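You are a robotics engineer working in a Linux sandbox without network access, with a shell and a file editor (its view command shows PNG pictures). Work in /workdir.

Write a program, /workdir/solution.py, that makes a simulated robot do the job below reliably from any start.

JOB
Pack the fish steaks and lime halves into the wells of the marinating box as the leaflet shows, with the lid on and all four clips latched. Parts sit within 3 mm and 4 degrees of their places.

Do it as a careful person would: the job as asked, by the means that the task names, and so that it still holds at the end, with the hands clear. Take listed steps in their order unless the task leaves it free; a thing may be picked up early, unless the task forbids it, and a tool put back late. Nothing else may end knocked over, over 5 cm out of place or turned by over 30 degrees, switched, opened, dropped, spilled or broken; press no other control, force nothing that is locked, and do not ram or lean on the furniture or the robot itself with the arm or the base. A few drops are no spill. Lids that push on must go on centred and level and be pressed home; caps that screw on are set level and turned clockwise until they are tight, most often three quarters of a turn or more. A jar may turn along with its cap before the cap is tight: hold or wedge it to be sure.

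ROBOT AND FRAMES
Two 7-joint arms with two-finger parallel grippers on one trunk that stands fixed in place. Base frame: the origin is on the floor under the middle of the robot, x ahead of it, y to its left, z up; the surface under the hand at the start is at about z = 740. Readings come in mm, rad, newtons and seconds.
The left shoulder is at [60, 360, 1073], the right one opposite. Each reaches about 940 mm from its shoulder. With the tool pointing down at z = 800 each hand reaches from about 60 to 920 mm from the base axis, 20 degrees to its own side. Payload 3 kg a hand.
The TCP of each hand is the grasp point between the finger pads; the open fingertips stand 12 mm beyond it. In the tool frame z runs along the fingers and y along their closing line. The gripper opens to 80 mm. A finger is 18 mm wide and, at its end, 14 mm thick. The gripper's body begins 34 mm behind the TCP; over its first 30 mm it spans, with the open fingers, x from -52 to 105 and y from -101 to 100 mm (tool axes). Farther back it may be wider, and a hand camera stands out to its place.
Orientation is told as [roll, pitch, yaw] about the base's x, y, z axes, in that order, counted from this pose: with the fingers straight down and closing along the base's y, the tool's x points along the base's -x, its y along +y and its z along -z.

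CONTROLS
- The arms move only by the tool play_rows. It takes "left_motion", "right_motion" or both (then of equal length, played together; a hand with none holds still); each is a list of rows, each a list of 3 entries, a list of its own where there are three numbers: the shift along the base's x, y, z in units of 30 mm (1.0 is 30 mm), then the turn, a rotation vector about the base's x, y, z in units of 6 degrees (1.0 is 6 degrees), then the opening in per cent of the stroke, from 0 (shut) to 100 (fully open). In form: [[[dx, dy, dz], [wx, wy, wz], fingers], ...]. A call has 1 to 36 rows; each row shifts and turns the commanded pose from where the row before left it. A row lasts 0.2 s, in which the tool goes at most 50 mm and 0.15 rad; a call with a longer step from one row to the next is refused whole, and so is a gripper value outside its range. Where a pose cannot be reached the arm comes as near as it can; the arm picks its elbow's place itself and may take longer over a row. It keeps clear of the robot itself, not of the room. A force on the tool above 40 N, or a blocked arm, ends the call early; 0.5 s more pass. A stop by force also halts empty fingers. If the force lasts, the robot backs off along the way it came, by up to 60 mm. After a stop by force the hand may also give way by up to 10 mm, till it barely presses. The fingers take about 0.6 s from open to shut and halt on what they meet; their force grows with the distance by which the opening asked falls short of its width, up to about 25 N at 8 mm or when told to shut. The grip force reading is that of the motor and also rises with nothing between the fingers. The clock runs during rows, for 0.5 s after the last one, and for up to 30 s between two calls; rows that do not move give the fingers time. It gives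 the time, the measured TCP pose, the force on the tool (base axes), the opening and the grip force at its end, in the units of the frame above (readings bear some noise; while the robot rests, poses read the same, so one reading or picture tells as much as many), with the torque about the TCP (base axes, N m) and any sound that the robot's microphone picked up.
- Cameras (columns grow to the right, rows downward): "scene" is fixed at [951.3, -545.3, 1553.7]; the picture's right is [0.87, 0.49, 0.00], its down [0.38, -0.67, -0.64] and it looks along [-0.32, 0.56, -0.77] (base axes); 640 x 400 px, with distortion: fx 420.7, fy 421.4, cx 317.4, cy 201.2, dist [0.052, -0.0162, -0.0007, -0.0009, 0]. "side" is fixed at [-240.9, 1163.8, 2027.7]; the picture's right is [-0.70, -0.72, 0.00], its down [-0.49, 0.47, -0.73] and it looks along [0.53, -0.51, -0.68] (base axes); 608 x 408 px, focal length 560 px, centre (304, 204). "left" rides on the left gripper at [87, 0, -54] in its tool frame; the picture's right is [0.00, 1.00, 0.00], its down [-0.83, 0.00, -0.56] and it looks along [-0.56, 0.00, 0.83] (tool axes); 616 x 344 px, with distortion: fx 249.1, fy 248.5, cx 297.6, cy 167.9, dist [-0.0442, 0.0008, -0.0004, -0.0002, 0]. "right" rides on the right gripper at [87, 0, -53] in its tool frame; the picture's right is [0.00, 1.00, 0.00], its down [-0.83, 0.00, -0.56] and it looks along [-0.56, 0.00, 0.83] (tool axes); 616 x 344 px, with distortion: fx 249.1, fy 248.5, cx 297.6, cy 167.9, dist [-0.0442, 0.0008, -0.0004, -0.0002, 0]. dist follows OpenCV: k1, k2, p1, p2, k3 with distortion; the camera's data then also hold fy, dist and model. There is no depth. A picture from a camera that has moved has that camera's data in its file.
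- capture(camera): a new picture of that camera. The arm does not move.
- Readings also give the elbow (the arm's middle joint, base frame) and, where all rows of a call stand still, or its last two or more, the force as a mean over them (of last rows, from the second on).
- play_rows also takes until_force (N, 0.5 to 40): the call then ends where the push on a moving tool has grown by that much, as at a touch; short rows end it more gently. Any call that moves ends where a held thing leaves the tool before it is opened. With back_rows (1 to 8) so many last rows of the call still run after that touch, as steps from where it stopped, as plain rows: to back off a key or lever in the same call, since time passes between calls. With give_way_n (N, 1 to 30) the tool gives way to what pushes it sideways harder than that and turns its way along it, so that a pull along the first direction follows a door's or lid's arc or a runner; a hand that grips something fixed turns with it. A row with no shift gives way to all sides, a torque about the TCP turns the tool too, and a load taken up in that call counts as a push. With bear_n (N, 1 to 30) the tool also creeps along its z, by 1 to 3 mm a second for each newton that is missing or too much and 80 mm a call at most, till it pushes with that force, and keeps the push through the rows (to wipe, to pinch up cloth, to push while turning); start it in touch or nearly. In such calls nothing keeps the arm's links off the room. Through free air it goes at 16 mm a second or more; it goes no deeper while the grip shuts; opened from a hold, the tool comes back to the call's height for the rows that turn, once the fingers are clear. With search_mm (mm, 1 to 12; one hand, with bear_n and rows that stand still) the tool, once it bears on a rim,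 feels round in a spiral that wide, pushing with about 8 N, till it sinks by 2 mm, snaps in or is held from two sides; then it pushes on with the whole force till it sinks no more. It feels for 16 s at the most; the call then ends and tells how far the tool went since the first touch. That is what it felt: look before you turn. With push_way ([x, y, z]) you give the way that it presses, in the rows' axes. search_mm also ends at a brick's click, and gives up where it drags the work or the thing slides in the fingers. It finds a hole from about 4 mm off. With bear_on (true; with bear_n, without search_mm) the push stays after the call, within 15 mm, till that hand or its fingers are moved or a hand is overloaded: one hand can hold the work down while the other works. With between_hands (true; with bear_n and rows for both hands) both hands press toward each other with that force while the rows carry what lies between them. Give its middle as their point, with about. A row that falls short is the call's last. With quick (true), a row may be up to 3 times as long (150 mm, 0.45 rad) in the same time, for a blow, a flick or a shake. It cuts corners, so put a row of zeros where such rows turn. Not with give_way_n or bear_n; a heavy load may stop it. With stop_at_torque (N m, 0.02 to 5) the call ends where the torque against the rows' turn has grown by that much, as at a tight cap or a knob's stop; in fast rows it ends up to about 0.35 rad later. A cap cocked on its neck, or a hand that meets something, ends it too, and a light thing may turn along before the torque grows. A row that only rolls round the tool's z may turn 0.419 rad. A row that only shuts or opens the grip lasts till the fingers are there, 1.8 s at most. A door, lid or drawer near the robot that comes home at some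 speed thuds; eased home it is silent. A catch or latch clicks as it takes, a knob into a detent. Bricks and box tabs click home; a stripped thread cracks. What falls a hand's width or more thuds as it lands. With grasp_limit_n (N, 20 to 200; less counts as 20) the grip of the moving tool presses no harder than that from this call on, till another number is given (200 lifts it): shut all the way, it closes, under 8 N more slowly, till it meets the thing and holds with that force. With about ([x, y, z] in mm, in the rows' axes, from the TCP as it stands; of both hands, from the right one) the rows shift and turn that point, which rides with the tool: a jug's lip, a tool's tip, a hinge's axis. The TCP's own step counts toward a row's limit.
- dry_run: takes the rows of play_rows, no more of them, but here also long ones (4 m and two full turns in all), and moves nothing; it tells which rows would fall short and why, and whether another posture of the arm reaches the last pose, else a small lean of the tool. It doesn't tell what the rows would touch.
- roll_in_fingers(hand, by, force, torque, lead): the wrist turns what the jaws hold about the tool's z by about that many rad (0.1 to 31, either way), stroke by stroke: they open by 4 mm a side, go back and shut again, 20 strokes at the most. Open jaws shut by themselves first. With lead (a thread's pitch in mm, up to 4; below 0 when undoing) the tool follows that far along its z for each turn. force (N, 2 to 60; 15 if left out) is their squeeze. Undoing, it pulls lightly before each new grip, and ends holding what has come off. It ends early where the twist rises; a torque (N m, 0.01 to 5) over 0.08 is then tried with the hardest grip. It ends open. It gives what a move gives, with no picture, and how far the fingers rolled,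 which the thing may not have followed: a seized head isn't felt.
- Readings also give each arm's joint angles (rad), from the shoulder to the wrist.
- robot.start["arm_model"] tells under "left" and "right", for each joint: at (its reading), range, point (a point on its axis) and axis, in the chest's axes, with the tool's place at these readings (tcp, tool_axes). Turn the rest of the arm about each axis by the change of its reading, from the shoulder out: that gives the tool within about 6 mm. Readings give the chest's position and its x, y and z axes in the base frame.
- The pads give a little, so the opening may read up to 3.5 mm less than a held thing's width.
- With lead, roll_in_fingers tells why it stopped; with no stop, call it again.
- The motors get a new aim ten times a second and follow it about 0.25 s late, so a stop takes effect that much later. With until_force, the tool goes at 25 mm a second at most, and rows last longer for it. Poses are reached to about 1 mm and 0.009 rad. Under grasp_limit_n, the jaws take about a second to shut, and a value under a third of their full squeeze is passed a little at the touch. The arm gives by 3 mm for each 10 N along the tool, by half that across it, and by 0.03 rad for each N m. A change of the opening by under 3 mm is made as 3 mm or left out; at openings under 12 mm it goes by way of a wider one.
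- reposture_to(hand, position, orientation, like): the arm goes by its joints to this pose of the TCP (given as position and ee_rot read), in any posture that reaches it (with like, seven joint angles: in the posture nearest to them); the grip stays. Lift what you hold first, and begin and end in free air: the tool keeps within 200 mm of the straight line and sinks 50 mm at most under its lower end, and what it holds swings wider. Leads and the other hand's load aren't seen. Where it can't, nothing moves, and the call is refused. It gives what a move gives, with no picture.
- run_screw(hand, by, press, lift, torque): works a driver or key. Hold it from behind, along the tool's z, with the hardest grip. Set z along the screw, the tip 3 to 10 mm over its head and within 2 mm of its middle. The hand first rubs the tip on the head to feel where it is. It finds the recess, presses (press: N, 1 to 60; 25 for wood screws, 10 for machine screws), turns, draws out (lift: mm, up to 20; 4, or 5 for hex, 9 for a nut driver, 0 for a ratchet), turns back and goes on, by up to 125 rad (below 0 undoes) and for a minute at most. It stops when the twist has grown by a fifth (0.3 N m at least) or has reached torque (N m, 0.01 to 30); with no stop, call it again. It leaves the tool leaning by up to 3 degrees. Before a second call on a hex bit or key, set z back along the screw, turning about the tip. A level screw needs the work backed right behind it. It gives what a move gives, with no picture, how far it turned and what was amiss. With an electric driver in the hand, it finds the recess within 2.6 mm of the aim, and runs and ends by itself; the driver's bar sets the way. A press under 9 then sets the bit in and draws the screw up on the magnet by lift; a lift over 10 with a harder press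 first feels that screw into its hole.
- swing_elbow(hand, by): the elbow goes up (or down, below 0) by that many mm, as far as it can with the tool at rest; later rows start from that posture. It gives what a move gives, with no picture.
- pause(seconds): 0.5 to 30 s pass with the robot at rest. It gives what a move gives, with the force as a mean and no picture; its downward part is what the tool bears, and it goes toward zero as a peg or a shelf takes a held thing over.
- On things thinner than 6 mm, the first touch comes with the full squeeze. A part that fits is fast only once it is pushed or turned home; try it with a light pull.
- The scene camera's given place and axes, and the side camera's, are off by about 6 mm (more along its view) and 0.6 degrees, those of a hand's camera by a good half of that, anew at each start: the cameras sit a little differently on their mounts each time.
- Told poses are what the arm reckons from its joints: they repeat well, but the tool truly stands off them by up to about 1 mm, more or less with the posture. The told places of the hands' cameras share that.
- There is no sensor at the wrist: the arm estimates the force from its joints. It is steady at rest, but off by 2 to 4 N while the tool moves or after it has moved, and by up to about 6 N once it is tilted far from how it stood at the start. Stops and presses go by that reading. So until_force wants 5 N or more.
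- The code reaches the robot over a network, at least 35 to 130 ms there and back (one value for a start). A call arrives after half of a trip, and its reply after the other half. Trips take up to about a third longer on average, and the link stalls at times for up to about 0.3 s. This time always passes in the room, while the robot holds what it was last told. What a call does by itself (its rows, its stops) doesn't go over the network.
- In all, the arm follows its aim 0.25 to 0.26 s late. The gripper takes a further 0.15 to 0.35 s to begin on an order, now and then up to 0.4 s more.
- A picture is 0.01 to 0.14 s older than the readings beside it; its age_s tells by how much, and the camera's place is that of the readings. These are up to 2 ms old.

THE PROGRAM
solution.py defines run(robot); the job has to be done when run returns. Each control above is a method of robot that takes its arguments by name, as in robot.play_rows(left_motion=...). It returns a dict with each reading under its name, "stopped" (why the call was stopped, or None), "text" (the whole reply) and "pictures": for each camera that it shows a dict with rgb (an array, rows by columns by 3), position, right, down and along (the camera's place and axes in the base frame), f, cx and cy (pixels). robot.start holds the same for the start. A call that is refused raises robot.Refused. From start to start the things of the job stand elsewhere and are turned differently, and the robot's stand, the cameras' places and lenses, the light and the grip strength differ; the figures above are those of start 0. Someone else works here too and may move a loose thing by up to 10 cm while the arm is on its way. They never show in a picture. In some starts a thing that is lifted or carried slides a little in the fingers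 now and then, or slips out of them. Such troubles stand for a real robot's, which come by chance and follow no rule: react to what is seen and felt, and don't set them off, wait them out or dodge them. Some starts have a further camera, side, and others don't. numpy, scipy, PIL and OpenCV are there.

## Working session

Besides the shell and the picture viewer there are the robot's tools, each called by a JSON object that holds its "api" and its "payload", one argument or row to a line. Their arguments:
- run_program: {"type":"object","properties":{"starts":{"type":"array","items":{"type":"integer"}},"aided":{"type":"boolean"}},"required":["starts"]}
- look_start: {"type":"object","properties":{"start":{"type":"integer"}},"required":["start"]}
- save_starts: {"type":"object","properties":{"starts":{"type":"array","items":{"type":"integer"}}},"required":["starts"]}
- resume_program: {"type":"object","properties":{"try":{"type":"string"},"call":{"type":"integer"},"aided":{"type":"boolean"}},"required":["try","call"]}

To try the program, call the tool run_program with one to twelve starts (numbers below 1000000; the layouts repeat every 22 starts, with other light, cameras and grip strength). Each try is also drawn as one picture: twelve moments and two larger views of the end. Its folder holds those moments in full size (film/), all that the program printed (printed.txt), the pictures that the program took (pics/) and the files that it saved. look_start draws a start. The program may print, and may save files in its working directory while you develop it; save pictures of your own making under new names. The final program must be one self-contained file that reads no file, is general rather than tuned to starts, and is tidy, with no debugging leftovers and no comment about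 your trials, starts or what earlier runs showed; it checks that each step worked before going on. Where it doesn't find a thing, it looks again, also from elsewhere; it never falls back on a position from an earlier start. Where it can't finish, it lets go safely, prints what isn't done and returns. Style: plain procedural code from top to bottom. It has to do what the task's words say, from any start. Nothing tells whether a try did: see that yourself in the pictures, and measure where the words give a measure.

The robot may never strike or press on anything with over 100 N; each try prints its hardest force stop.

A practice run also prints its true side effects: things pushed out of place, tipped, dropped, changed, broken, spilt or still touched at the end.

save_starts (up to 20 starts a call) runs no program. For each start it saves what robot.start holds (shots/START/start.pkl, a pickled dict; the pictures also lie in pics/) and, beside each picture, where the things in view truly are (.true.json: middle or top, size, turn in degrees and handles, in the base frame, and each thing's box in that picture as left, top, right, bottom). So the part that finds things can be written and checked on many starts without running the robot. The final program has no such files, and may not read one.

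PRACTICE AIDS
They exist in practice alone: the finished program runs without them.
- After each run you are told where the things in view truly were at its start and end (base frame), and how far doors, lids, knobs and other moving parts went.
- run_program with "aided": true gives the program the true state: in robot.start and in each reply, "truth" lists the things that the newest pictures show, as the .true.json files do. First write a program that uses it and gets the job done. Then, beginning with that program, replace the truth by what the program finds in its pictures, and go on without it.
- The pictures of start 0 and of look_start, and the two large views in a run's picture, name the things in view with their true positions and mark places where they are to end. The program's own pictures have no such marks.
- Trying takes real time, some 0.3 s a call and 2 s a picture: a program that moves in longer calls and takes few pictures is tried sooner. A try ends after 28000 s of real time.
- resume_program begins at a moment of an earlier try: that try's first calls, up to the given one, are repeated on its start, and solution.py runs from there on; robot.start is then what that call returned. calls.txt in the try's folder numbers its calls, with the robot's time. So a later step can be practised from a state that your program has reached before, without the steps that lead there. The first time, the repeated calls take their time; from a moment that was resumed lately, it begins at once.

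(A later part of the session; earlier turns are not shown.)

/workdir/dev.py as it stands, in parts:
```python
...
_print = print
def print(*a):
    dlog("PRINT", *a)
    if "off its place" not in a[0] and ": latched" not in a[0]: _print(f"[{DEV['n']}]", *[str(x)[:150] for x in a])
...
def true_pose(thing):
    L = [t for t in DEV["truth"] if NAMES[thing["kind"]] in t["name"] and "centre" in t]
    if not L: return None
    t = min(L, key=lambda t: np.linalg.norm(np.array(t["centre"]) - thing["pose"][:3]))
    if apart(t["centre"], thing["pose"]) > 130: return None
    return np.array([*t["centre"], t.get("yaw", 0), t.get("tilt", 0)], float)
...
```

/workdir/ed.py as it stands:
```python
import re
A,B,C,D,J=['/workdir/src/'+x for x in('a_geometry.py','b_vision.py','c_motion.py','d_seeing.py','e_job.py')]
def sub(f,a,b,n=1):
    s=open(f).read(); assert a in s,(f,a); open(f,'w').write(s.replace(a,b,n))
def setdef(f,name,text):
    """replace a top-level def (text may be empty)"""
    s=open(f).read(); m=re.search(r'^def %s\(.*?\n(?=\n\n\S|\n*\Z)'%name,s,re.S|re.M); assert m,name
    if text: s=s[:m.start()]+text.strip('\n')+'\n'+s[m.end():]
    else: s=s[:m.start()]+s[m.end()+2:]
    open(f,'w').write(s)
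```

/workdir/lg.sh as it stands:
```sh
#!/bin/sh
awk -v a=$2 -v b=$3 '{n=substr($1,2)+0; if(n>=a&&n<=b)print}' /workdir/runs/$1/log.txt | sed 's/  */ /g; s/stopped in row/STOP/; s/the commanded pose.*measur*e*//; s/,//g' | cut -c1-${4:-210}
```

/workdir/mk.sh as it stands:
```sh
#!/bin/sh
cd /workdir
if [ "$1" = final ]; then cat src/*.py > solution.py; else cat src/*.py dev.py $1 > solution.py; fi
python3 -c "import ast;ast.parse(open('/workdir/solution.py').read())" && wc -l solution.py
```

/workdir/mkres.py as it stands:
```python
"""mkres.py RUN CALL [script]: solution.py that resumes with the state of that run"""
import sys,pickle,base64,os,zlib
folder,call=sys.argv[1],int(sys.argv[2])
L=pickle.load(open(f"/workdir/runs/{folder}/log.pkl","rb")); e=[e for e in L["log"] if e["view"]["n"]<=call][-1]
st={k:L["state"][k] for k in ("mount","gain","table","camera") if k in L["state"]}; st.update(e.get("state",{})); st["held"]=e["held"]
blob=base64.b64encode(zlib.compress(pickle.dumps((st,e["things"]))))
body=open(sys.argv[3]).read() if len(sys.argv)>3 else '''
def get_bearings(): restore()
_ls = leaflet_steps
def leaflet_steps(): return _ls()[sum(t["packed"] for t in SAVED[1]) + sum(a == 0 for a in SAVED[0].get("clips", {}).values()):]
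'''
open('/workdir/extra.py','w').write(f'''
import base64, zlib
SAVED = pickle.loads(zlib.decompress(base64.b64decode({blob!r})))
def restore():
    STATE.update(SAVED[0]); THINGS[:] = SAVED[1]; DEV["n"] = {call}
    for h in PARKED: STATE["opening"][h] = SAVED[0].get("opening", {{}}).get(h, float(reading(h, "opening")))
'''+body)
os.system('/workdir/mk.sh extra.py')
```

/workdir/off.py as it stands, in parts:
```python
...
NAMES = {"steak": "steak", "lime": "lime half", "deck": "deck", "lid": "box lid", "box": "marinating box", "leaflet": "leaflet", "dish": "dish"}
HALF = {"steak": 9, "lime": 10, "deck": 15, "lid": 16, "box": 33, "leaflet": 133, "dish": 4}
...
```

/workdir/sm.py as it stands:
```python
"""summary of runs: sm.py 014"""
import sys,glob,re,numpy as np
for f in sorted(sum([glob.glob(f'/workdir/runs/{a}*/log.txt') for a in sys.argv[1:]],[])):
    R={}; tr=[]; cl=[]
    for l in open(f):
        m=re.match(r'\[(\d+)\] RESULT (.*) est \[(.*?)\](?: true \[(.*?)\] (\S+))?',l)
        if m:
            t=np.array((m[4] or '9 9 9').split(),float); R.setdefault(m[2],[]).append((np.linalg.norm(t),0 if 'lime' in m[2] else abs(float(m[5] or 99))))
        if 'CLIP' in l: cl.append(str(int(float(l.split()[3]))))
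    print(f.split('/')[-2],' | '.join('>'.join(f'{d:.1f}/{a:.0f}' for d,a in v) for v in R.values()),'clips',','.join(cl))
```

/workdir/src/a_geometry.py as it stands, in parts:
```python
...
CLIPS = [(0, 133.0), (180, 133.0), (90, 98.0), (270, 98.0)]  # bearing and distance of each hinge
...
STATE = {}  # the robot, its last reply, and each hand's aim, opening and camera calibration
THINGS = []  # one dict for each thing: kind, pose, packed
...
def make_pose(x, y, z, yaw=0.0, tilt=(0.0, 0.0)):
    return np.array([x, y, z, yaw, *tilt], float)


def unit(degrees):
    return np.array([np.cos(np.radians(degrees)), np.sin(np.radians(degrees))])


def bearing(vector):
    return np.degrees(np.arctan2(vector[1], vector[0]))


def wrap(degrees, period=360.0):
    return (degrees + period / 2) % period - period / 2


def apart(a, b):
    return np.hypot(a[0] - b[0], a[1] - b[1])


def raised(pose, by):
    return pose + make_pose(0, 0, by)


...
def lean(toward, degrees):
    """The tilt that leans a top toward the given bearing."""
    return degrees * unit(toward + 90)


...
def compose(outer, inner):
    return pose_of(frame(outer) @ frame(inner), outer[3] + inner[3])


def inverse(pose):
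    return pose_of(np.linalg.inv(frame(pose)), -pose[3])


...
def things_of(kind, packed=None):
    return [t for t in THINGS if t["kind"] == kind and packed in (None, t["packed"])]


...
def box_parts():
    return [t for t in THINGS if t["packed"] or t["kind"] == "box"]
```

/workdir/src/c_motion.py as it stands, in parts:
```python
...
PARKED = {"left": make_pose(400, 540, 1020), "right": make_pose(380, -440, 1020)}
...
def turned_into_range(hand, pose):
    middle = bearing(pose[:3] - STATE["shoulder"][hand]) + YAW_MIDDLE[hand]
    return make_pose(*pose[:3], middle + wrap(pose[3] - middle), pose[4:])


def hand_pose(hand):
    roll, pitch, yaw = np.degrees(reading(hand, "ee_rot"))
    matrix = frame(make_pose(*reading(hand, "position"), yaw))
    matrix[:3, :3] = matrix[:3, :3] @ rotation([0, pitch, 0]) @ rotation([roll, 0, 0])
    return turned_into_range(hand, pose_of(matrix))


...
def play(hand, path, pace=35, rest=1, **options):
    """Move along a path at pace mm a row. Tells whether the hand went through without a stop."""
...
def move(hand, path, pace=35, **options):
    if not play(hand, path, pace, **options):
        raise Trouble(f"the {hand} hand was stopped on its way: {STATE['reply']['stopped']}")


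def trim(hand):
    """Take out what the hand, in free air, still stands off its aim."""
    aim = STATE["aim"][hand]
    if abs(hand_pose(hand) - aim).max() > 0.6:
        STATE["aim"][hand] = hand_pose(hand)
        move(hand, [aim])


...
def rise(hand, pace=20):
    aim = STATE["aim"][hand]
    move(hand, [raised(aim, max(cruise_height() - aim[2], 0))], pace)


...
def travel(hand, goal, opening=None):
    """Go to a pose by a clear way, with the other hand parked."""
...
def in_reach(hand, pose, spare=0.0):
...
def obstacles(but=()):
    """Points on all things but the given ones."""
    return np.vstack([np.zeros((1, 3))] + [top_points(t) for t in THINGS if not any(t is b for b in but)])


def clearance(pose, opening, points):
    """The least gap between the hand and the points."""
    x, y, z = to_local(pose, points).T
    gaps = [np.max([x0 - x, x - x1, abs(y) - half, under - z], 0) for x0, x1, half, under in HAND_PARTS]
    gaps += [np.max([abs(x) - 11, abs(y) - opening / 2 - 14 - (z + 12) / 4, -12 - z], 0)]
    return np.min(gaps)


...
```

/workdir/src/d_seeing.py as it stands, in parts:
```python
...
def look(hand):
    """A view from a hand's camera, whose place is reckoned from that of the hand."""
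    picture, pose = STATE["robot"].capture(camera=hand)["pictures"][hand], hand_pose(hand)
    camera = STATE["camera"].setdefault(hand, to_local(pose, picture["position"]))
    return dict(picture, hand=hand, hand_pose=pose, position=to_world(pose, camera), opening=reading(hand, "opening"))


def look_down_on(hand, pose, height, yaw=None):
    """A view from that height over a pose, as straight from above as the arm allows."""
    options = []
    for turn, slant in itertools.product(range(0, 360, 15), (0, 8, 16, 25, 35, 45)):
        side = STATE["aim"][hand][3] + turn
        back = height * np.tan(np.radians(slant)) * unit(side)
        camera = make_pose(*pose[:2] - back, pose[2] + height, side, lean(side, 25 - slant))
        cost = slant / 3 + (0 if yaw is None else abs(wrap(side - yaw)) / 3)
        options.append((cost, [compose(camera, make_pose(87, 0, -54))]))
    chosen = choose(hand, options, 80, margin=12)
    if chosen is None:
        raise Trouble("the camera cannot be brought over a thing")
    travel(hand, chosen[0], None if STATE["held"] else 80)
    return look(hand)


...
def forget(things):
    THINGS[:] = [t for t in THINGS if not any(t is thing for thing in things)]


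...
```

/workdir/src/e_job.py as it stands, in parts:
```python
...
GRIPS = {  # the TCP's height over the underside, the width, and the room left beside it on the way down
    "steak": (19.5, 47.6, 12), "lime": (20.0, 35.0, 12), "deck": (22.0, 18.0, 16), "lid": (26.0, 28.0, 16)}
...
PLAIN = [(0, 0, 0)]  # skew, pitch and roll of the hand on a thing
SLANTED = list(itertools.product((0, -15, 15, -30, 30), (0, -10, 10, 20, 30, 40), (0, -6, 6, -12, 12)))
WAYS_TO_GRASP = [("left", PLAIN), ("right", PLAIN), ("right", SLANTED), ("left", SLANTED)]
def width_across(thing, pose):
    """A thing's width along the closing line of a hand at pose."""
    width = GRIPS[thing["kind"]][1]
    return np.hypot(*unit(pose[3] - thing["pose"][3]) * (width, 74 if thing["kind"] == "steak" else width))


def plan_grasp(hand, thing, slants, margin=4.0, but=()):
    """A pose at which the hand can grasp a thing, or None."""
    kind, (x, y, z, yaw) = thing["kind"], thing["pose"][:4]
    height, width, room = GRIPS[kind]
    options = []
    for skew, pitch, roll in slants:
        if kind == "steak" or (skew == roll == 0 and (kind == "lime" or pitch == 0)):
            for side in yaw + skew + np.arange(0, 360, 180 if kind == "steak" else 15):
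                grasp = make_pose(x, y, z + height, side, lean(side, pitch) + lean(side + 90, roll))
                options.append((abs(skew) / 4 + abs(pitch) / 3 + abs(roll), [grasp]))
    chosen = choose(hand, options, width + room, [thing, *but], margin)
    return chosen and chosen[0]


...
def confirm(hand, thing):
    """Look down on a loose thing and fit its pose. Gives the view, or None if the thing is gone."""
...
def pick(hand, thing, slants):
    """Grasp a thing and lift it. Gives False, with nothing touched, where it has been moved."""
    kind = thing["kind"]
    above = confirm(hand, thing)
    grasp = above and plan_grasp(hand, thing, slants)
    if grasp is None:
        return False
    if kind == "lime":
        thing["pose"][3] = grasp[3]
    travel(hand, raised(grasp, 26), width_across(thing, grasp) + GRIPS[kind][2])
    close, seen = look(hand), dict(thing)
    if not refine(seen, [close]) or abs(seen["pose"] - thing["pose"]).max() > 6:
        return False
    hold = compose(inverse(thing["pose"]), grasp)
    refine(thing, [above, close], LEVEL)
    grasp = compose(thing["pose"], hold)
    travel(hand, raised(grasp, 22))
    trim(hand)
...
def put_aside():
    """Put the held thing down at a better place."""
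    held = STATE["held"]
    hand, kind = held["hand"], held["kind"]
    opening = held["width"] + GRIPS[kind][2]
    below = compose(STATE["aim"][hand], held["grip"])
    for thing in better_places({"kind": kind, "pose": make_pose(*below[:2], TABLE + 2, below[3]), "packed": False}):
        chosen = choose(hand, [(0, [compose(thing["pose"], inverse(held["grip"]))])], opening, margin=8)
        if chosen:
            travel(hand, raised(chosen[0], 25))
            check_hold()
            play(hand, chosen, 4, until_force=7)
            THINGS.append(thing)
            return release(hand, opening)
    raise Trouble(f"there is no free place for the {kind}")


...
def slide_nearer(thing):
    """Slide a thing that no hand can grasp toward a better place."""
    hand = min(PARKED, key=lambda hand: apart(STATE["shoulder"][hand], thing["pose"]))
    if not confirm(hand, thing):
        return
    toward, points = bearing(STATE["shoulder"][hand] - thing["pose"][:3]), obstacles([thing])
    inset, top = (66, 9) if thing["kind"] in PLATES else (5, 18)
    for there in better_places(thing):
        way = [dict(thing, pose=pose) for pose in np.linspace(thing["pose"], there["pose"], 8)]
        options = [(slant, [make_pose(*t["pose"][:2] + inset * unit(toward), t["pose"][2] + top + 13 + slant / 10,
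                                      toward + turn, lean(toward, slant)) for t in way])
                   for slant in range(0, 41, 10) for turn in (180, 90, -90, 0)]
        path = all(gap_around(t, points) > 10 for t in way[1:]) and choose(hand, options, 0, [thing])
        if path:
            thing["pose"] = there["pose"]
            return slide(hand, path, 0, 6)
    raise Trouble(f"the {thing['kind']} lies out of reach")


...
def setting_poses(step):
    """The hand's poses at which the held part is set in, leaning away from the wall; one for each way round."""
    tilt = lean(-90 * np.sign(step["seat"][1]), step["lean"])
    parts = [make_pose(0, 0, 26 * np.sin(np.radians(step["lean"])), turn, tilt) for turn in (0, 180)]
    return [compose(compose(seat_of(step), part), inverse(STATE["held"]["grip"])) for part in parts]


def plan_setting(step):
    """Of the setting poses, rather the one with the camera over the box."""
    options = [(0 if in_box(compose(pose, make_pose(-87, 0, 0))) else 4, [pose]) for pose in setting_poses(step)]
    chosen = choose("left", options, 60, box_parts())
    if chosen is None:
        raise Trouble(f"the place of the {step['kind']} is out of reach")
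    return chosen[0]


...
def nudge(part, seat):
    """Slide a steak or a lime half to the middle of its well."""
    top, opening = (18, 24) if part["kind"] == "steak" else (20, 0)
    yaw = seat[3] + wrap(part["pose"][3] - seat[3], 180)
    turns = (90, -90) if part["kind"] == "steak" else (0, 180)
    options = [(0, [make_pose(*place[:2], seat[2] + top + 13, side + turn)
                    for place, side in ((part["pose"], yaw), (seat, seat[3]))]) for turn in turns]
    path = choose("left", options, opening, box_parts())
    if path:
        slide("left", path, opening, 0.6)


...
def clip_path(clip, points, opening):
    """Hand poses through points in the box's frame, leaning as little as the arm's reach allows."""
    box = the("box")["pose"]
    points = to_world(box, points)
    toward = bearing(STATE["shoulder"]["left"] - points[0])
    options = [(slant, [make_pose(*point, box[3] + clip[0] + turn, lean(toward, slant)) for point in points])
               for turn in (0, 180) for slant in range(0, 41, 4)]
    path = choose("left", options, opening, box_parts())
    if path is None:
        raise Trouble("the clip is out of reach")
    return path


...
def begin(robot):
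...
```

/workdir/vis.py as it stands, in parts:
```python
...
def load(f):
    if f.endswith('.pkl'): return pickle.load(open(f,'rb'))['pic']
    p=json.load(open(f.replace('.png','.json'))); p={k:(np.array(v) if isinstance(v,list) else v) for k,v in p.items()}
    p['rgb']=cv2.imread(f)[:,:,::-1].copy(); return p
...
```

{"api": "run_program", "payload": {
  "starts": [3,4,5,6],
  "aided": true
}}

```text
start 3: the program ran to its end; ended at 297 s after 147 calls; force stops 0; side effects: none; picture: runs/014_start3/film.png
truly, at the start (base frame, mm): steel marinating box middle [681.0, 160.0, 773.0], turned 11.0 degrees; white upper deck middle [505.0, 472.0, 755.0], turned 90.0 degrees; clear box lid middle [755.0, 579.0, 756.0], turned 68.0 degrees; turmeric rubbed fish steak middle [462.0, -50.0, 751.0], turned -8.0 degrees; turmeric rubbed fish steak middle [483.0, -203.0, 751.0], turned 19.0 degrees; turmeric rubbed fish steak middle [673.0, -185.0, 751.0], turned 114.0 degrees; turmeric rubbed fish steak middle [715.0, -309.0, 749.0], turned -6.0 degrees; turmeric rubbed fish steak middle [675.0, -70.0, 751.0], turned -160.0 degrees; turmeric rubbed fish steak middle [813.0, -15.0, 749.0], turned -102.0 degrees; turmeric rubbed fish steak middle [867.0, -118.0, 749.0], turned -169.0 degrees; turmeric rubbed fish steak middle [586.0, -196.0, 751.0], turned -101.0 degrees; lime half middle [461.0, 162.0, 754.0], turned -89.0 degrees; lime half middle [463.0, 94.0, 754.0], turned -89.0 degrees; left box clip middle [527.0, 129.0, 781.0], turned to 70.0 degrees (shut 0.0, open 70.0); steel fish board middle [610.0, -125.0, 741.0], turned -90.0 degrees; small steel dish middle [462.0, 128.0, 744.0], turned -89.0 degrees
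truly, at the end (base frame, mm): steel marinating box middle [681.0, 160.0, 773.0], turned 11.0 degrees; white upper deck middle [682.0, 159.0, 787.0], turned -169.0 degrees; clear box lid middle [755.0, 579.0, 756.0], turned 68.0 degrees; turmeric rubbed fish steak middle [745.0, 215.0, 755.0], turned -169.0 degrees; turmeric rubbed fish steak middle [762.0, 131.0, 755.0], turned 11.0 degrees; turmeric rubbed fish steak middle [673.0, -185.0, 751.0], turned 114.0 degrees; turmeric rubbed fish steak middle [715.0, -309.0, 749.0], turned -6.0 degrees; turmeric rubbed fish steak middle [602.0, 188.0, 755.0], turned 11.0 degrees; turmeric rubbed fish steak middle [813.0, -15.0, 749.0], turned -102.0 degrees; turmeric rubbed fish steak middle [867.0, -118.0, 749.0], turned -169.0 degrees; turmeric rubbed fish steak middle [617.0, 104.0, 755.0], turned -170.0 degrees; lime half middle [461.0, 162.0, 754.0], turned -89.0 degrees; lime half middle [463.0, 94.0, 754.0], turned -89.0 degrees; back box clip middle [658.0, 279.0, 781.0], turned to 70.0 degrees (shut 0.0, open 70.0)
truly, parts that move: left box clip turns from 0 (shut) to 70 (open) degrees: 70 at the start, 70 to 70 on the way, 70 at the end; front box clip turns from 0 (shut) to 70 (open) degrees: 70 at the start, 70 to 70 on the way, 70 at the end; back box clip turns from 0 (shut) to 70 (open) degrees: 70 at the start, 70 to 70 on the way, 70 at the end; right box clip turns from 0 (shut) to 70 (open) degrees: 70 at the start, 70 to 70 on the way, 70 at the end
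[143] deck: the left hand was stopped on its way: None
[144] deck: the left hand was stopped on its way: None
[145] deck: the left hand was stopped on its way: None
[147] Not done: deck, lime half 1, lime half 2, upper steak 1, upper steak 2, upper steak 3, upper steak 4, lid, clip 1, clip 2, clip 3, clip 4

start 4: the program ran to its end; ended at 902 s after 387 calls; force stops 0; side effects: none; picture: runs/014_start4/film.png
truly, at the start (base frame, mm): steel marinating box middle [733.0, 225.0, 773.0], turned -77.0 degrees; white upper deck middle [531.0, 570.0, 755.0], turned 94.0 degrees; clear box lid middle [753.0, 531.0, 756.0], turned -93.0 degrees; turmeric rubbed fish steak middle [547.0, -119.0, 751.0], turned 117.0 degrees; turmeric rubbed fish steak middle [446.0, -271.0, 751.0], turned 54.0 degrees; turmeric rubbed fish steak middle [814.0, 28.0, 749.0], turned -175.0 degrees; turmeric rubbed fish steak middle [643.0, -327.0, 750.0], turned 52.0 degrees; turmeric rubbed fish steak middle [628.0, -92.0, 751.0], turned -99.0 degrees; turmeric rubbed fish steak middle [841.0, -111.0, 749.0], turned 79.0 degrees; turmeric rubbed fish steak middle [719.0, -133.0, 751.0], turned -81.0 degrees; turmeric rubbed fish steak middle [753.0, -232.0, 751.0], turned 161.0 degrees; lime half middle [474.0, 73.0, 754.0], turned -83.0 degrees; lime half middle [482.0, 5.0, 754.0], turned -83.0 degrees; front box clip middle [614.0, 198.0, 781.0], turned to 70.0 degrees (shut 0.0, open 70.0); steel fish board middle [599.0, -189.0, 741.0], turned -90.0 degrees; left box clip middle [698.0, 378.0, 781.0], turned to 70.0 degrees (shut 0.0, open 70.0)
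truly, at the end (base frame, mm): steel marinating box middle [733.0, 225.0, 773.0], turned -77.0 degrees; white upper deck middle [732.0, 226.0, 787.0], turned 103.0 degrees; clear box lid middle [753.0, 531.0, 756.0], turned -93.0 degrees; turmeric rubbed fish steak middle [675.0, 287.0, 755.0], turned 103.0 degrees; turmeric rubbed fish steak middle [708.0, 145.0, 755.0], turned 103.0 degrees; turmeric rubbed fish steak middle [814.0, 28.0, 749.0], turned -175.0 degrees; turmeric rubbed fish steak middle [674.0, 287.0, 785.0], turned -78.0 degrees; turmeric rubbed fish steak middle [759.0, 305.0, 755.0], turned -77.0 degrees; turmeric rubbed fish steak middle [707.0, 146.0, 785.0], turned 102.0 degrees; turmeric rubbed fish steak middle [791.0, 162.0, 755.0], turned -77.0 degrees; turmeric rubbed fish steak middle [758.0, 306.0, 785.0], turned 103.0 degrees; lime half middle [679.0, 213.0, 786.0], turned 76.0 degrees; lime half middle [786.0, 238.0, 786.0], turned 95.0 degrees; left box clip middle [698.0, 378.0, 781.0], turned to 70.0 degrees (shut 0.0, open 70.0); steel fish board middle [599.0, -189.0, 741.0], turned -90.0 degrees
truly, parts that move: front box clip turns from 0 (shut) to 70 (open) degrees: 70 at the start, 70 to 70 on the way, 70 at the end; left box clip turns from 0 (shut) to 70 (open) degrees: 70 at the start, 70 to 70 on the way, 70 at the end; right box clip turns from 0 (shut) to 70 (open) degrees: 70 at the start, 70 to 70 on the way, 70 at the end; back box clip turns from 0 (shut) to 70 (open) degrees: 70 at the start, 70 to 70 on the way, 70 at the end
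[155] deck: the left hand was stopped on its way: stopped in row 7 (left hand): the held thing left the tool; the commanded pose is now the measured one
[349] upper steak 4: the steak lies out of reach
[367] upper steak 4: the steak lies out of reach
[385] upper steak 4: the steak lies out of reach
[387] Not done: upper steak 4, lid, clip 1, clip 2, clip 3, clip 4

start 5: the program ran to its end; ended at 903 s after 440 calls; force stops 0; side effects: none; picture: runs/014_start5/film.png
truly, at the start (base frame, mm): steel marinating box middle [681.0, 176.0, 773.0], turned 71.0 degrees; white upper deck middle [534.0, 620.0, 755.0], turned -95.0 degrees; clear box lid middle [853.0, 520.0, 756.0], turned -75.0 degrees; turmeric rubbed fish steak middle [457.0, -51.0, 751.0], turned 14.0 degrees; turmeric rubbed fish steak middle [487.0, -208.0, 751.0], turned 67.0 degrees; turmeric rubbed fish steak middle [569.0, -85.0, 751.0], turned -95.0 degrees; turmeric rubbed fish steak middle [868.0, -173.0, 749.0], turned 170.0 degrees; turmeric rubbed fish steak middle [650.0, -68.0, 751.0], turned -81.0 degrees; turmeric rubbed fish steak middle [599.0, -253.0, 751.0], turned 84.0 degrees; turmeric rubbed fish steak middle [730.0, -70.0, 751.0], turned -81.0 degrees; turmeric rubbed fish steak middle [686.0, -187.0, 751.0], turned -92.0 degrees; lime half middle [473.0, 171.0, 754.0], turned -94.0 degrees; lime half middle [469.0, 103.0, 754.0], turned -94.0 degrees; steel fish board middle [610.0, -125.0, 741.0], turned -90.0 degrees; back box clip middle [566.0, 216.0, 781.0], turned to 70.0 degrees (shut 0.0, open 70.0); left box clip middle [630.0, 28.0, 781.0], turned to 70.0 degrees (shut 0.0, open 70.0)
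truly, at the end (base frame, mm): steel marinating box middle [681.0, 177.0, 773.0], turned 70.0 degrees; white upper deck middle [682.0, 177.0, 787.0], turned -110.0 degrees; clear box lid middle [681.0, 177.0, 816.0], turned -110.0 degrees; turmeric rubbed fish steak middle [665.0, 259.0, 755.0], turned -110.0 degrees; turmeric rubbed fish steak middle [618.0, 122.0, 755.0], turned 71.0 degrees; turmeric rubbed fish steak middle [746.0, 232.0, 755.0], turned 70.0 degrees; turmeric rubbed fish steak middle [695.0, 95.0, 785.0], turned 70.0 degrees; turmeric rubbed fish steak middle [696.0, 94.0, 755.0], turned -110.0 degrees; turmeric rubbed fish steak middle [746.0, 231.0, 785.0], turned -111.0 degrees; turmeric rubbed fish steak middle [666.0, 260.0, 785.0], turned 70.0 degrees; turmeric rubbed fish steak middle [617.0, 122.0, 785.0], turned -110.0 degrees; lime half middle [631.0, 196.0, 786.0], turned -144.0 degrees; lime half middle [733.0, 159.0, 786.0], turned 82.0 degrees; back box clip middle [588.0, 210.0, 798.0], turned to 0.0 degrees (shut 0.0, open 70.0)
truly, parts that move: back box clip turns from 0 (shut) to 70 (open) degrees: 70 at the start, 0 to 70 on the way, 0 at the end; left box clip turns from 0 (shut) to 70 (open) degrees: 70 at the start, -0 to 70 on the way, 0 at the end; front box clip turns from 0 (shut) to 70 (open) degrees: 70 at the start, 0.1 to 70 on the way, 0.1 at the end; right box clip turns from 0 (shut) to 70 (open) degrees: 70 at the start, 0 to 70 on the way, 0 at the end
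[440] The box is packed and latched.

start 6: the program ran to its end; ended at 806 s after 383 calls; force stops 0; side effects: none; picture: runs/014_start6/film.png
truly, at the start (base frame, mm): steel marinating box middle [701.0, 174.0, 773.0], turned 92.0 degrees; white upper deck middle [596.0, 571.0, 755.0], turned 87.0 degrees; clear box lid middle [878.0, 607.0, 756.0], turned 44.0 degrees; turmeric rubbed fish steak middle [671.0, -318.0, 749.0], turned 18.0 degrees; turmeric rubbed fish steak middle [551.0, -270.0, 750.0], turned 85.0 degrees; turmeric rubbed fish steak middle [866.0, -42.0, 749.0], turned -55.0 degrees; turmeric rubbed fish steak middle [533.0, -40.0, 751.0], turned 7.0 degrees; turmeric rubbed fish steak middle [928.0, -226.0, 749.0], turned -116.0 degrees; turmeric rubbed fish steak middle [731.0, -169.0, 751.0], turned 80.0 degrees; turmeric rubbed fish steak middle [780.0, -70.0, 751.0], turned -81.0 degrees; turmeric rubbed fish steak middle [503.0, -148.0, 751.0], turned -58.0 degrees; lime half middle [544.0, 153.0, 754.0], turned -96.0 degrees; lime half middle [538.0, 85.0, 754.0], turned -96.0 degrees; back box clip middle [579.0, 169.0, 781.0], turned to 70.0 degrees (shut 0.0, open 70.0); steel fish board middle [660.0, -125.0, 741.0], turned -90.0 degrees; right box clip middle [694.0, 330.0, 781.0], turned to 70.0 degrees (shut 0.0, open 70.0)
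truly, at the end (base frame, mm): steel marinating box middle [701.0, 174.0, 773.0], turned 92.0 degrees; white upper deck middle [702.0, 174.0, 787.0], turned 92.0 degrees; clear box lid middle [878.0, 607.0, 756.0], turned 44.0 degrees; turmeric rubbed fish steak middle [739.0, 248.0, 785.0], turned -88.0 degrees; turmeric rubbed fish steak middle [851.0, -48.0, 749.0], turned -69.0 degrees; turmeric rubbed fish steak middle [655.0, 245.0, 755.0], turned 92.0 degrees; turmeric rubbed fish steak middle [850.0, -173.0, 749.0], turned -107.0 degrees; turmeric rubbed fish steak middle [655.0, 245.0, 785.0], turned 92.0 degrees; turmeric rubbed fish steak middle [747.0, 102.0, 755.0], turned -87.0 degrees; turmeric rubbed fish steak middle [740.0, 249.0, 755.0], turned -86.0 degrees; lime half middle [755.0, 177.0, 786.0], turned -93.0 degrees; lime half middle [646.0, 171.0, 786.0], turned -123.0 degrees; right box clip middle [694.0, 330.0, 781.0], turned to 70.0 degrees (shut 0.0, open 70.0)
truly, parts that move: back box clip turns from 0 (shut) to 70 (open) degrees: 70 at the start, 70 to 70 on the way, 70 at the end; right box clip turns from 0 (shut) to 70 (open) degrees: 70 at the start, 70 to 70 on the way, 70 at the end; left box clip turns from 0 (shut) to 70 (open) degrees: 70 at the start, 70 to 70 on the way, 70 at the end; front box clip turns from 0 (shut) to 70 (open) degrees: 70 at the start, 70 to 70 on the way, 70 at the end
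[328] upper steak 3: no steak could be picked up
[352] upper steak 3: the fingers met something on the way to the steak
[379] upper steak 3: the fingers met something on the way to the steak
[383] Not done: upper steak 3, upper steak 4, lid, clip 1, clip 2, clip 3, clip 4
```

```bash
cd /workdir; python3 sm.py 014; ./lg.sh 014_start3 138 145 170; ./lg.sh 014_start4 153 155 330 | cut -c1-120,240-;  ./lg.sh 014_start4 345 349 150; ./lg.sh 014_start6 262 352 130 | grep -v "move travel\|move rise\|trim\|spot \(deck\|lid\|lime\|box\)" | head -70
```

```text
014_start3 1.6/0>1.2/0 | 1.3/0 | 0.9/0 | 0.5/1 clips 
014_start4 0.6/0 | 0.9/0 | 0.9/0 | 1.6/0 | 1.4/0 | 2.0/0>0.6/0 | 0.8/0 | 0.9/1 | 0.5/0 | 1.9/1 clips 
014_start5 0.1/1 | 1.1/1 | 1.4/0 | 0.9/0 | 1.4/0 | 2.3/0 | 0.9/0 | 2.2/1 | 0.6/2 | 1.4/1 | 1.4/0 | 0.9/0 clips 70,0,70,1,70,0,70,1
014_start6 1.6/1>0.6/0 | 1.5/2 | 1.5/1 | 0.8/1 | 1.0/0 | 1.1/0 | 1.4/0 | 0.6/0 | 2.4/0 clips 
[138] set_in_plate pack l 17 [681.6 159.6 794.5] [ -0.1 -0.1 -64.3] F [0.0 -0.2 4.5] op 17.6 41.8 t 280.7 inhand [ 0.7 0.1 -7.5] yaw 75 tilt 0.0
[139] set_in_plate pack l 5 [681.6 159.4 794.4] [ 0. -0.1 -64.3] F [1.9 0.2 5.6] op 17.6 41.9 t 282.3 inhand [ 0.5 0.2 -7.4] yaw 75 tilt 0.0
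[140] set_in_plate pack l 2 [681.6 159.5 794.4] [ 0. -0.1 -64.4] F [1.8 -1.4 5.3] op 17.6 42.1 t 283.3 inhand [ 0.6 0.1 -7.4] yaw 75 tilt 0.0
[141] fingers release l 5 [681.7 159.6 794.4] [ 0.1 -0.1 -64.4] F [0.9 -0.4 0.5] op 31.5 0.0 t 286.1 inhand [ 0.7 -0. -7.4] yaw 75 tilt 0.0
[142] move rise l 4 [681.2 159.2 842.8] [ 0.1 -0.1 -64.4] F [-0.5 0.2 -1.0] op 31.5 0.0 t 287.6 
[143] move travel l 10 [701.1 117.5 903.2] [ -0.2 20.7 -64.3] F [0.4 -0.8 -0.7] op 80.0 0.1 t 290.0 
[143] PRINT deck: the left hand was stopped on its way: None
[144] move travel l 3 [701.8 117.1 904.9] [ -0.2 21.3 -64.3] F [1.1 -0.8 0.3] op 80.0 0.1 t 290.9 
[144] PRINT deck: the left hand was stopped on its way: None
[145] move travel l 3 [702.0 117.3 906.0] [ -0.1 21.3 -64.3] F [0.7 -0.4 0.5] op 80.0 0.1 t 291.7 
[145] PRINT deck: the left hand was stopped on its way: None
[153] pick fetch l 7 [531.6 570.2 761.4] [ 0.1 0. -101.2] F [-1.1 0.4 0.7] op 33.8 0.0 t 319.6 
[154] fingers squeeze l 5 [531.5 570.2 761.4] [ 0.1 0. -100.7] F [-0.3 0.8 0.5] op 17.7 37.3 t 321.6 
[155] move rise l 7 [530.8 570.2 843.7] [ 0.1 0. -100.7] F [-1.4 0.8 0.4] op 0.0 28.8 t 323.6 STOP 7 (left hand): the he
[155] PRINT deck: the left hand was stopped on its way: STOP 7 (left hand): the held thing left the tool; d one
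[345] move rise l 4 [707.8 146.2 843.8] [ -4.6 0. -77.2] F [-0.5 1.2 2.7] op 54.3 0.2 t 716.0 
[346] move travel l 10 [719.8 91.5 849.2] [ 0.2 24.8 -77.3] F [-0.4 3.1 1.4] op 80.0 0.0 t 719.1 
[347] fit check_box deck [733. 226.9 772. 102.5 0. 0. ] 0.75 0.50 ERR [ 1. 0.9 -0. ] -0.5 tilt 0.0
[347] spot steak 0.97@[707 146 100]
[347] fit inspect steak [707.4 146. 776. 102.4 0. 0. ] 0.64 1.00 ERR [ 0.4 0. -0. ] 0.4 tilt 0.0
[347] marks inspect True [-0.1 0.5 0. -0.1] ERR [ 0.3 0.6 -0. ] 0.3 tilt 0.0
[347] RESULT upper steak 3 est [ 0.4 -0.3 -0. -0.3 0. 0. ] true [1.9 0.1 0. ] -1.0 tilt 0.0
[347] PRINT upper steak 3: 0.5 mm and 0.3 degrees off its place
[348] move travel l 15 [770.7 -12.3 850.5] [ 0.3 25. -137.1] F [-0.2 1.7 0.7] op 80.0 0.1 t 723.3 
[349] spot steak 0.97@[814 28 10] 0.50@[690 156 70]
[349] fit confirm steak [813.8 28.2 741. 5.3 0. 0. ] 1.00 1.00 ERR [-0.2 0.2 1. ] 0.3 tilt 0.0
[349] PRINT upper steak 4: the steak lies out of reach
[262] set_in_food pack l 6 [656.1 245.2 798.3] [ -5.1 0.1 -87.3] F [0.5 0.8 1.7] op 46.4 5.6 t 519.1 inhand [ 0.2 -0.1 -11.4] yaw 
[263] fingers release l 5 [655.9 245.3 798.0] [ -5.1 0.1 -87.3] F [0.9 1.8 0.9] op 54.4 0.0 t 521.1 inhand [ 0.3 0.2 -13. ] yaw -1
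[266] fit check_box deck [702.4 174.3 772. 92.9 0. 0. ] 0.76 0.67 ERR [ 0.4 0.3 -0. ] 0.9 tilt 0.0
[266] spot steak 0.95@[655 244 90]
[266] fit inspect steak [656.2 244.3 776. 91.2 0. 0. ] 0.75 1.00 ERR [ 1.2 -0.7 -0. ] -0.8 tilt 0.0
[266] marks inspect True [-0.9 0.7 0. 1.6] ERR [ 0.2 0.1 -0. ] 0.8 tilt 0.0
[266] RESULT upper steak 1 est [ 0.2 -0.1 0. -0.2 0. 0. ] true [-0.4 0.5 0. ] 0.0 tilt 0.0
[266] PRINT upper steak 1: 0.2 mm and 0.2 degrees off its place
[269] spot steak 0.95@[672 -318 20] 0.31@[790 -214 0] 0.31@[790 -410 0]
[269] fit confirm steak [ 671.5 -318.7 741. 17.9 0. 0. ] 1.00 1.00 ERR [ 0.5 -0.7 1. ] -0.1 tilt 0.0
[271] fit pick steak [ 670.6 -318.5 741. 17.7 0. 0. ] 1.00 1.00 ERR [-0.4 -0.5 1. ] -0.3 tilt 0.0
[271] fit pick steak [ 671.3 -318.4 740.1 17.6 0. 0. ] 1.00 2.00 ERR [ 0.3 -0.4 0.1] -0.4 tilt 0.0
[273] pick fetch r 7 [671.5 -318.8 759.2] [ 0. -0.2 17.9] F [-0.2 0.6 2.1] op 60.0 0.1 t 540.7 
[274] fingers squeeze r 5 [671.5 -318.8 759.2] [ 0.1 -0.2 17.3] F [0.3 -0.1 1.9] op 46.5 4.8 t 542.6 
[278] put_aside fetch r 8 [600.4 -181.1 760.9] [ 0.3 -0.1 17.7] F [-0.7 -2.1 3.5] op 46.5 4.5 t 550.0 inhand [-0.4 0.2 -9.9] yaw 0
[279] fingers release r 5 [600.5 -181.2 760.1] [ 0.3 -0.1 17.7] F [-0.3 -1.7 2.1] op 58.5 0.1 t 552.0 inhand [-0.4 0.3 -9.1] yaw 0
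[283] spot steak 0.91@[602 -182 20]
[283] fit confirm steak [ 600.1 -181. 741. 18.4 0. 0. ] 1.00 1.00 ERR [ 0.1 0. -1. ] 0.4 tilt 0.0
[285] fit pick steak [ 600.1 -180.7 741. 18.4 0. 0. ] 0.86 1.00 ERR [ 0.1 0.3 -1. ] 0.4 tilt 0.0
[285] fit pick steak [ 599.5 -181. 742.4 18.2 0. 0. ] 1.00 2.00 ERR [-0.5 0. 0.4] 0.2 tilt 0.0
[288] pick fetch l 7 [599.4 -181.3 761.5] [ 0.2 0. 18.4] F [0.2 -0.7 0.4] op 60.0 0.0 t 570.1 
[289] fingers squeeze l 5 [599.4 -181.2 761.5] [ 0.3 -0.1 17.9] F [0.9 -0.9 1.2] op 46.5 4.6 t 572.1 
[293] marks check_grip True [ 0.1 -0.5 -0.1 0.1] ERR [ 0.2 -0.5 1. ] 0.3 tilt 5.0
[293] fit check_box deck [701.5 173. 772. 92.9 0. 0. ] 0.38 0.71 ERR [-0.5 -1. -0. ] 0.9 tilt 0.0
[296] move set_in_food l 8 [738.5 248.9 805.7] [ 4.8 0. -87.5] F [2.1 3.1 -1.0] op 46.5 5.0 t 584.2 inhand [ 0.9 -0.4 -10.7] yaw 0
[297] set_in_food pack l 6 [738.1 248.6 797.4] [ 4.8 0. -87.5] F [1.0 0.6 -0.3] op 46.5 5.2 t 586.0 inhand [ 0.6 -0. -10.4] yaw 0 
[298] fingers release l 5 [738.1 248.6 797.4] [ 4.8 0. -88. ] F [0.5 0.7 -0.1] op 54.5 0.1 t 587.9 inhand [ 0.6 -0.2 -12.4] yaw 0 
[301] fit check_box deck [701.4 173.6 772. 92.8 0. 0. ] 0.76 0.68 ERR [-0.6 -0.4 -0. ] 0.8 tilt 0.0
[301] spot steak 0.95@[740 248 90]
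[301] fit inspect steak [739.2 248.8 776. 91.2 0. 0. ] 0.78 1.00 ERR [ 0.2 0.8 -0. ] -0.8 tilt 0.0
[301] marks inspect False [0. 0. 0. 0.] ERR [ 0.2 0.8 -0. ] -0.8 tilt 0.0
[301] marks inspect True [ 0.4 -0.4 0. 0.9] ERR [ 0.6 0.4 -0. ] 0.1 tilt 0.0
[301] RESULT upper steak 2 est [-0. 0.7 0. -0.7 0. 0. ] true [-0.4 2.4 0. ] 0.0 tilt 0.0
[301] PRINT upper steak 2: 0.7 mm and 0.7 degrees off its place
[304] spot steak 0.95@[866 -42 130]
[304] fit confirm steak [866.6 -42.4 741. 125.5 0. 0. ] 1.00 1.00 ERR [ 0.6 -0.4 1. ] 0.5 tilt 0.0
[306] spot steak 0.95@[866 -42 130]
[306] fit confirm steak [866.6 -42.4 741. 125.7 0. 0. ] 1.00 1.00 ERR [ 0.6 -0.4 1. ] 0.7 tilt 0.0
[308] move slide r 6 [861.7 -44.7 786.8] [-30.1 -0.1 111.4] F [1.8 -0.3 0.7] op 0.0 22.8 t 610.9 
[309] slide slide_nearer r 24 [862.4 -44.6 775.9] [-30.1 -0.1 111.4] F [1.2 0.6 1.9] op 0.0 23.2 t 615.1 STOP 19 (right hand): the
[310] slide slide_nearer r 36 [676.1 -83.1 774.0] [-29.7 -0.1 111.4] F [2.7 2.0 0.9] op 0.0 22.9 t 622.9 
[311] slide slide_nearer r 2 [676.2 -83.0 774.0] [-29.7 -0.1 111.4] F [2.8 2.1 0.9] op 0.0 22.6 t 623.9 
[315] spot steak
[318] spot steak 0.95@[929 -226 60]
[318] fit confirm steak [ 928.5 -226. 741. 64.5 0. 0. ] 1.00 1.00 ERR [0.5 0. 1. ] 0.5 tilt 0.0
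[320] move slide r 6 [923.3 -228.1 787.3] [ 0.3 39.8 -171.1] F [0.7 1.2 1.7] op 0.0 25.0 t 652.5 
[322] slide slide_nearer r 24 [924.0 -227.0 773.7] [ -0.2 40.1 -171.5] F [0.6 2.5 3.7] op 0.0 25.8 t 658.3 STOP 22 (right hand): t
[323] slide slide_nearer r 36 [745.2 -121.8 772.5] [ 0.1 40. -171.2] F [1.1 2.2 1.3] op 0.0 25.3 t 666.1 
[324] slide slide_nearer r 16 [673.9 -79.2 772.0] [ 0.1 40. -171.2] F [0.9 1.3 0.3] op 0.0 26.1 t 669.9 
[328] spot steak
[328] PRINT upper steak 3: no steak could be picked up
[330] fit check_box deck [701.2 174.4 772. 92.8 0. 0. ] 0.75 0.94 ERR [-0.8 0.4 -0. ] 0.8 tilt 0.0
[344] spot steak 0.94@[846 -171 70] 0.91@[849 -48 110] 0.46@[660 273 20] 0.40@[759 279 0]
[347] spot steak 0.97@[851 -48 110] 0.84@[851 -170 70]
[347] fit confirm steak [851.8 -48.3 741. 112.1 0. 0. ] 1.00 1.00 ERR [ 0.8 -0.3 1. ] 1.1 tilt 0.0
[349] fit pick steak [852.3 -49.5 741. 111.7 0. 0. ] 1.00 1.00 ERR [ 1.3 -1.5 1. ] 0.7 tilt 0.0
[349] fit pick steak [852. -49. 740.4 111.8 0. 0. ] 1.00 2.00 ERR [ 1. -1. 0.4] 0.8 tilt 0.0
[352] pick fetch r 7 [852.9 -49.3 765.0] [-13.5 30. 138. ] F [0.2 2.4 0.8] op 67.0 0.1 t 735.0 STOP 7 (right hand): the force on t
[352] PRINT upper steak 3: the fingers met something on the way to the steak
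```

```bash
cd /workdir && python3 - <<'E'
exec(open('/workdir/ed.py').read())
sub(J,'SLANTED = list(itertools.product((0, -15, 15, -30, 30), (0, -10, 10, 20, 30, 40), (0, -6, 6, -12, 12)))','SLANTED = list(itertools.product(range(-90, 90, 10), range(-20, 46, 5), (0, -5, 5)))')
setdef(J,'plan_grasp','''
def opening_for(thing, pose):
    return min(width_across(thing, pose) + GRIPS[thing["kind"]][2], 80)


def plan_grasp(hand, thing, slants, margin=4.0, but=()):
    """A pose at which the hand can grasp a thing, or None."""
    kind = thing["kind"]
    options = []
    for skew, pitch, roll in slants:
        if kind == "steak" or (skew == roll == 0 and (kind == "lime" or pitch == 0)):
            for side in skew + np.arange(0, 360, 180 if kind == "steak" else 15):
                hold = make_pose(0, 0, GRIPS[kind][0] + abs(roll) / 2, side, lean(side, pitch) + lean(side + 90, roll))
                grasp = compose(thing["pose"], hold)
                options.append((abs(skew) / 4 + abs(pitch) / 3 + abs(roll), [grasp], opening_for(thing, grasp)))
    chosen = choose(hand, options, [thing, *but], margin)
    return chosen and chosen[0]
''')
setdef(C,'choose','''
def choose(hand, options, but=(), margin=4.0):
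    """The poses of the cheapest (cost, poses, opening) option at which the hand is in reach and touches nothing."""
    points, aim = obstacles(but), STATE["aim"][hand]
    ranked = []
    for cost, poses, opening in options:
        poses = [pose + turned_into_range(hand, poses[0]) - poses[0] for pose in poses]
        ranked.append((cost + abs(poses[0][3] - aim[3]) / 60, poses, opening))
    for _, poses, opening in sorted(ranked, key=lambda option: option[0]):
        if all(in_reach(hand, pose) and clearance(pose, opening, points) > margin for pose in poses):
            return poses
    return None
''')
sub(D,'''[compose(camera, make_pose(87, 0, -54))]))
    chosen = choose(hand, options, 80, margin=12)''','''[compose(camera, make_pose(87, 0, -54))], 80))
    chosen = choose(hand, options, margin=12)''')
sub(J,'''[(0, [compose(thing["pose"], inverse(held["grip"]))])], opening, margin=8)''','''[(0, [compose(thing["pose"], inverse(held["grip"]))], opening)], margin=8)''')
sub(J,'''opening = held["width"] + GRIPS[kind][2]''','''opening = min(held["width"] + GRIPS[kind][2], 80)''')
sub(J,'''for t in way])
                   for slant''','''for t in way], 0)
                   for slant''')
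sub(J,'choose(hand, options, 0, [thing])','choose(hand, options, [thing])')
sub(J,'''else 4, [pose]) for pose in setting_poses(step)]
    chosen = choose("left", options, 60, box_parts())''','''else 4, [pose], 60) for pose in setting_poses(step)]
    chosen = choose("left", options, box_parts())''')
sub(J,'''(seat, seat[3]))]) for turn in turns]
    path = choose("left", options, opening, box_parts())''','''(seat, seat[3]))], opening) for turn in turns]
    path = choose("left", options, box_parts())''')
sub(J,'''for point in points])
               for turn in (0, 180) for slant in range(0, 41, 4)]
    path = choose("left", options, opening, box_parts())''','''for point in points], opening)
               for turn in (0, 180) for slant in range(0, 41, 4)]
    path = choose("left", options, box_parts())''')
sub(J,'width_across(thing, grasp) + GRIPS[kind][2])','opening_for(thing, grasp))')
E
ls shots/4 shots/4/pics; cat > lay.py <<'E'
from off import *
def layout(k):
    T={}
    for f in glob.glob(f'shots/{k}/pics/*.true.json')+glob.glob(f'shots/{k}/*.true.json'):
        d=json.load(open(f)); d=d['things'] if isinstance(d,dict) else d
        for t in d:
            if 'centre' in t: T[t['name'],tuple(t['centre'])]=t
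    THINGS.clear()
    for t in T.values():
        for kind,nm in NAMES.items():
            if nm in t['name'] and kind!='dish':
                p=make_pose(*t['centre'][:2],t['centre'][2]-HALF[kind],t['yaw'])
                if kind=='leaflet': p[3]+=90; p=compose(p,make_pose(-67,0,0))
                THINGS.append(dict(kind=kind,pose=p,packed=False))
    THINGS.extend([dict(l,kind='dish') for l in things_of('lime')])
    STATE.update(shoulder={'left':np.array([60,360,1073.]),'right':np.array([60,-360,1073.])},aim={h:p.copy() for h,p in PARKED.items()},clips=dict.fromkeys(CLIPS,70),held=None,beyond=[])
    STATE["table"] = cv2.convexHull(obstacles(things_of("leaflet"))[1:, :2].astype(np.float32))
if __name__=='__main__':
  for k in range(22):
    layout(k); out=[]
    if not things_of('leaflet'): out.append('noleaf')
    for kind in ['steak']*4+['deck','lime','lime']+['steak']*4+['lid']:
        things = sorted(things_of(kind, packed=False), key=lambda t: apart(t["pose"], STATE["shoulder"]["left"]))
        if not things: out.append('-'); continue
        ways = [(hand, thing, slants) for hand, slants in WAYS_TO_GRASP for thing in things]
        way = next((way for way in ways if plan_grasp(*way) is not None), None)
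        if way is None: out.append(f"NONE {kind}{things[0]['pose'][[0,1,3]].astype(int)}"); forget(things[:1]); continue
        if way[2] is PLAIN: out.append(way[0][0])
        else:
            g=compose(inverse(way[1]['pose']),plan_grasp(*way)); out.append(f"{way[0][0]}({wrap(g[3],180):.0f},{g[4:]@unit(g[3]+90):.0f},{g[4:]@unit(g[3]):.0f})")
        forget([way[1]])
    print(k,*out)
E
time python3 lay.py
```

```text
shots/4:
pics
start.pkl

shots/4/pics:
000_left.json
000_left.png
000_left.true.json
000_right.json
000_right.png
000_right.true.json
000_scene.json
000_scene.png
000_scene.true.json
000_side.json
000_side.png
000_side.true.json
0 noleaf l l r r l l l r r r(10,-20,0) r(0,-15,-0) NONE lid[931 546 180]
1 noleaf l l l l l l l l r r(20,35,-0) r(0,-0,5) NONE lid[ 832  701 -113]
2 l l l l l l l r r r(30,0,0) r(-20,0,0) l
3 noleaf l l l l l l l r r r(0,-15,-5) r(0,-20,0) l
4 noleaf l l r r l l l r r r(-10,-20,0) NONE steak[ 814   28 -175] l
5 noleaf l l l r l l l r r r r(0,-15,-0) NONE lid[853 520 -75]
6 noleaf l l r r l l r(-75,-5,-0) r r r(80,30,-0) r(-50,45,-0) NONE lid[878 607  44]
7 noleaf l l l l l l l r r r(-10,-10,5) r(-60,40,-0) NONE lid[880 667  80]
8 noleaf l r r r l l l r r r r(50,45,0) l
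9 noleaf l l r r l l l r r r(-10,5,-0) r(0,25,0) NONE lid[859 515 -95]
10 noleaf l l l r l l l r r r(0,-10,-0) r(-70,40,0) NONE lid[824 601 -92]
11 noleaf l l l l l l l r r r r l
12 noleaf l l l l l l l l r(-10,0,0) l(-60,5,0) NONE steak[876 -17  34] NONE lid[848 748  -3]
13 noleaf l l l r l l l r r r r NONE lid[850 503  78]
14 noleaf l l l r l l l r r r(-40,5,-0) r(-40,-20,-0) NONE lid[850 618 -51]
15 noleaf l l l l l l l r r r r l
16 noleaf l l l r l l l r r(40,0,0) r(0,-15,0) r(0,-5,0) NONE lid[ 820  642 -104]
17 noleaf l l l r l l l r r(10,0,5) r(0,-10,0) l(-10,-20,5) NONE lid[875 528   3]
18 noleaf l r r r l l l r r r r(0,-10,5) l
19 noleaf l l l r l l l r r r(0,-15,-0) r(-50,-20,-5) NONE lid[ 864  537 -167]
20 noleaf l l l l l l l l r r(0,-5,-0) l(20,0,0) NONE lid[886 619 -59]
21 noleaf l l l l l l l r r r r(-40,25,0) NONE lid[903 637 -87]
real	0m16.589s
user	0m16.615s
sys	0m0.097s
```

```bash
cd /workdir && cat > x2.py <<'E'
def _run(robot):
    begin(robot); restore()
    def where(t):
        look("right"); return true_pose(t)[[0,1,3]]
    for k, (mode, amount) in enumerate([("depth", 3), ("bear", 6), ("depth", 4.5), ("bear", 10)]):
        thing = sorted(things_of("steak", False), key=lambda t: -t["pose"][1])[k // 2]
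        confirm("right", thing); p = thing["pose"]; toward = bearing(STATE["shoulder"]["right"] - p[:3])
        a = where(thing)
        options = [(slant, [make_pose(*p[:2] + (d + 12 * np.sin(np.radians(slant)) - 9) * unit(toward), p[2] + 31 + slant / 10, toward, lean(toward, slant)) for d in (0, 50)], 0) for slant in range(0, 46, 5)]
        path = choose("right", options, [thing])
        travel("right", raised(path[0], 60), 0); move("right", [raised(path[0], 12)], 10); trim("right")
        play("right", [raised(path[0], -6)], 0.8, until_force=5)
        depth = hand_pose("right")[2] - path[0][2]
        if mode == "depth":
            play("right", [raised(path[0], depth - amount)], 1, rest=3)
            play("right", [raised(path[1], depth - amount)], 4, rest=2)
        else:
            play("right", [STATE["aim"]["right"]] * 6 + [raised(path[1], depth)], 4, rest=2, bear_n=amount, push_way=[0, 0, -1])
            STATE["aim"]["right"] = hand_pose("right")
        rise("right", 10)
        _print(mode, amount, "moved", where(thing) - a)
        thing["pose"][:2] = where(thing)[:2]
E
python3 mkres.py 014_start6 304 x2.py
```

```text
1370 solution.py
```

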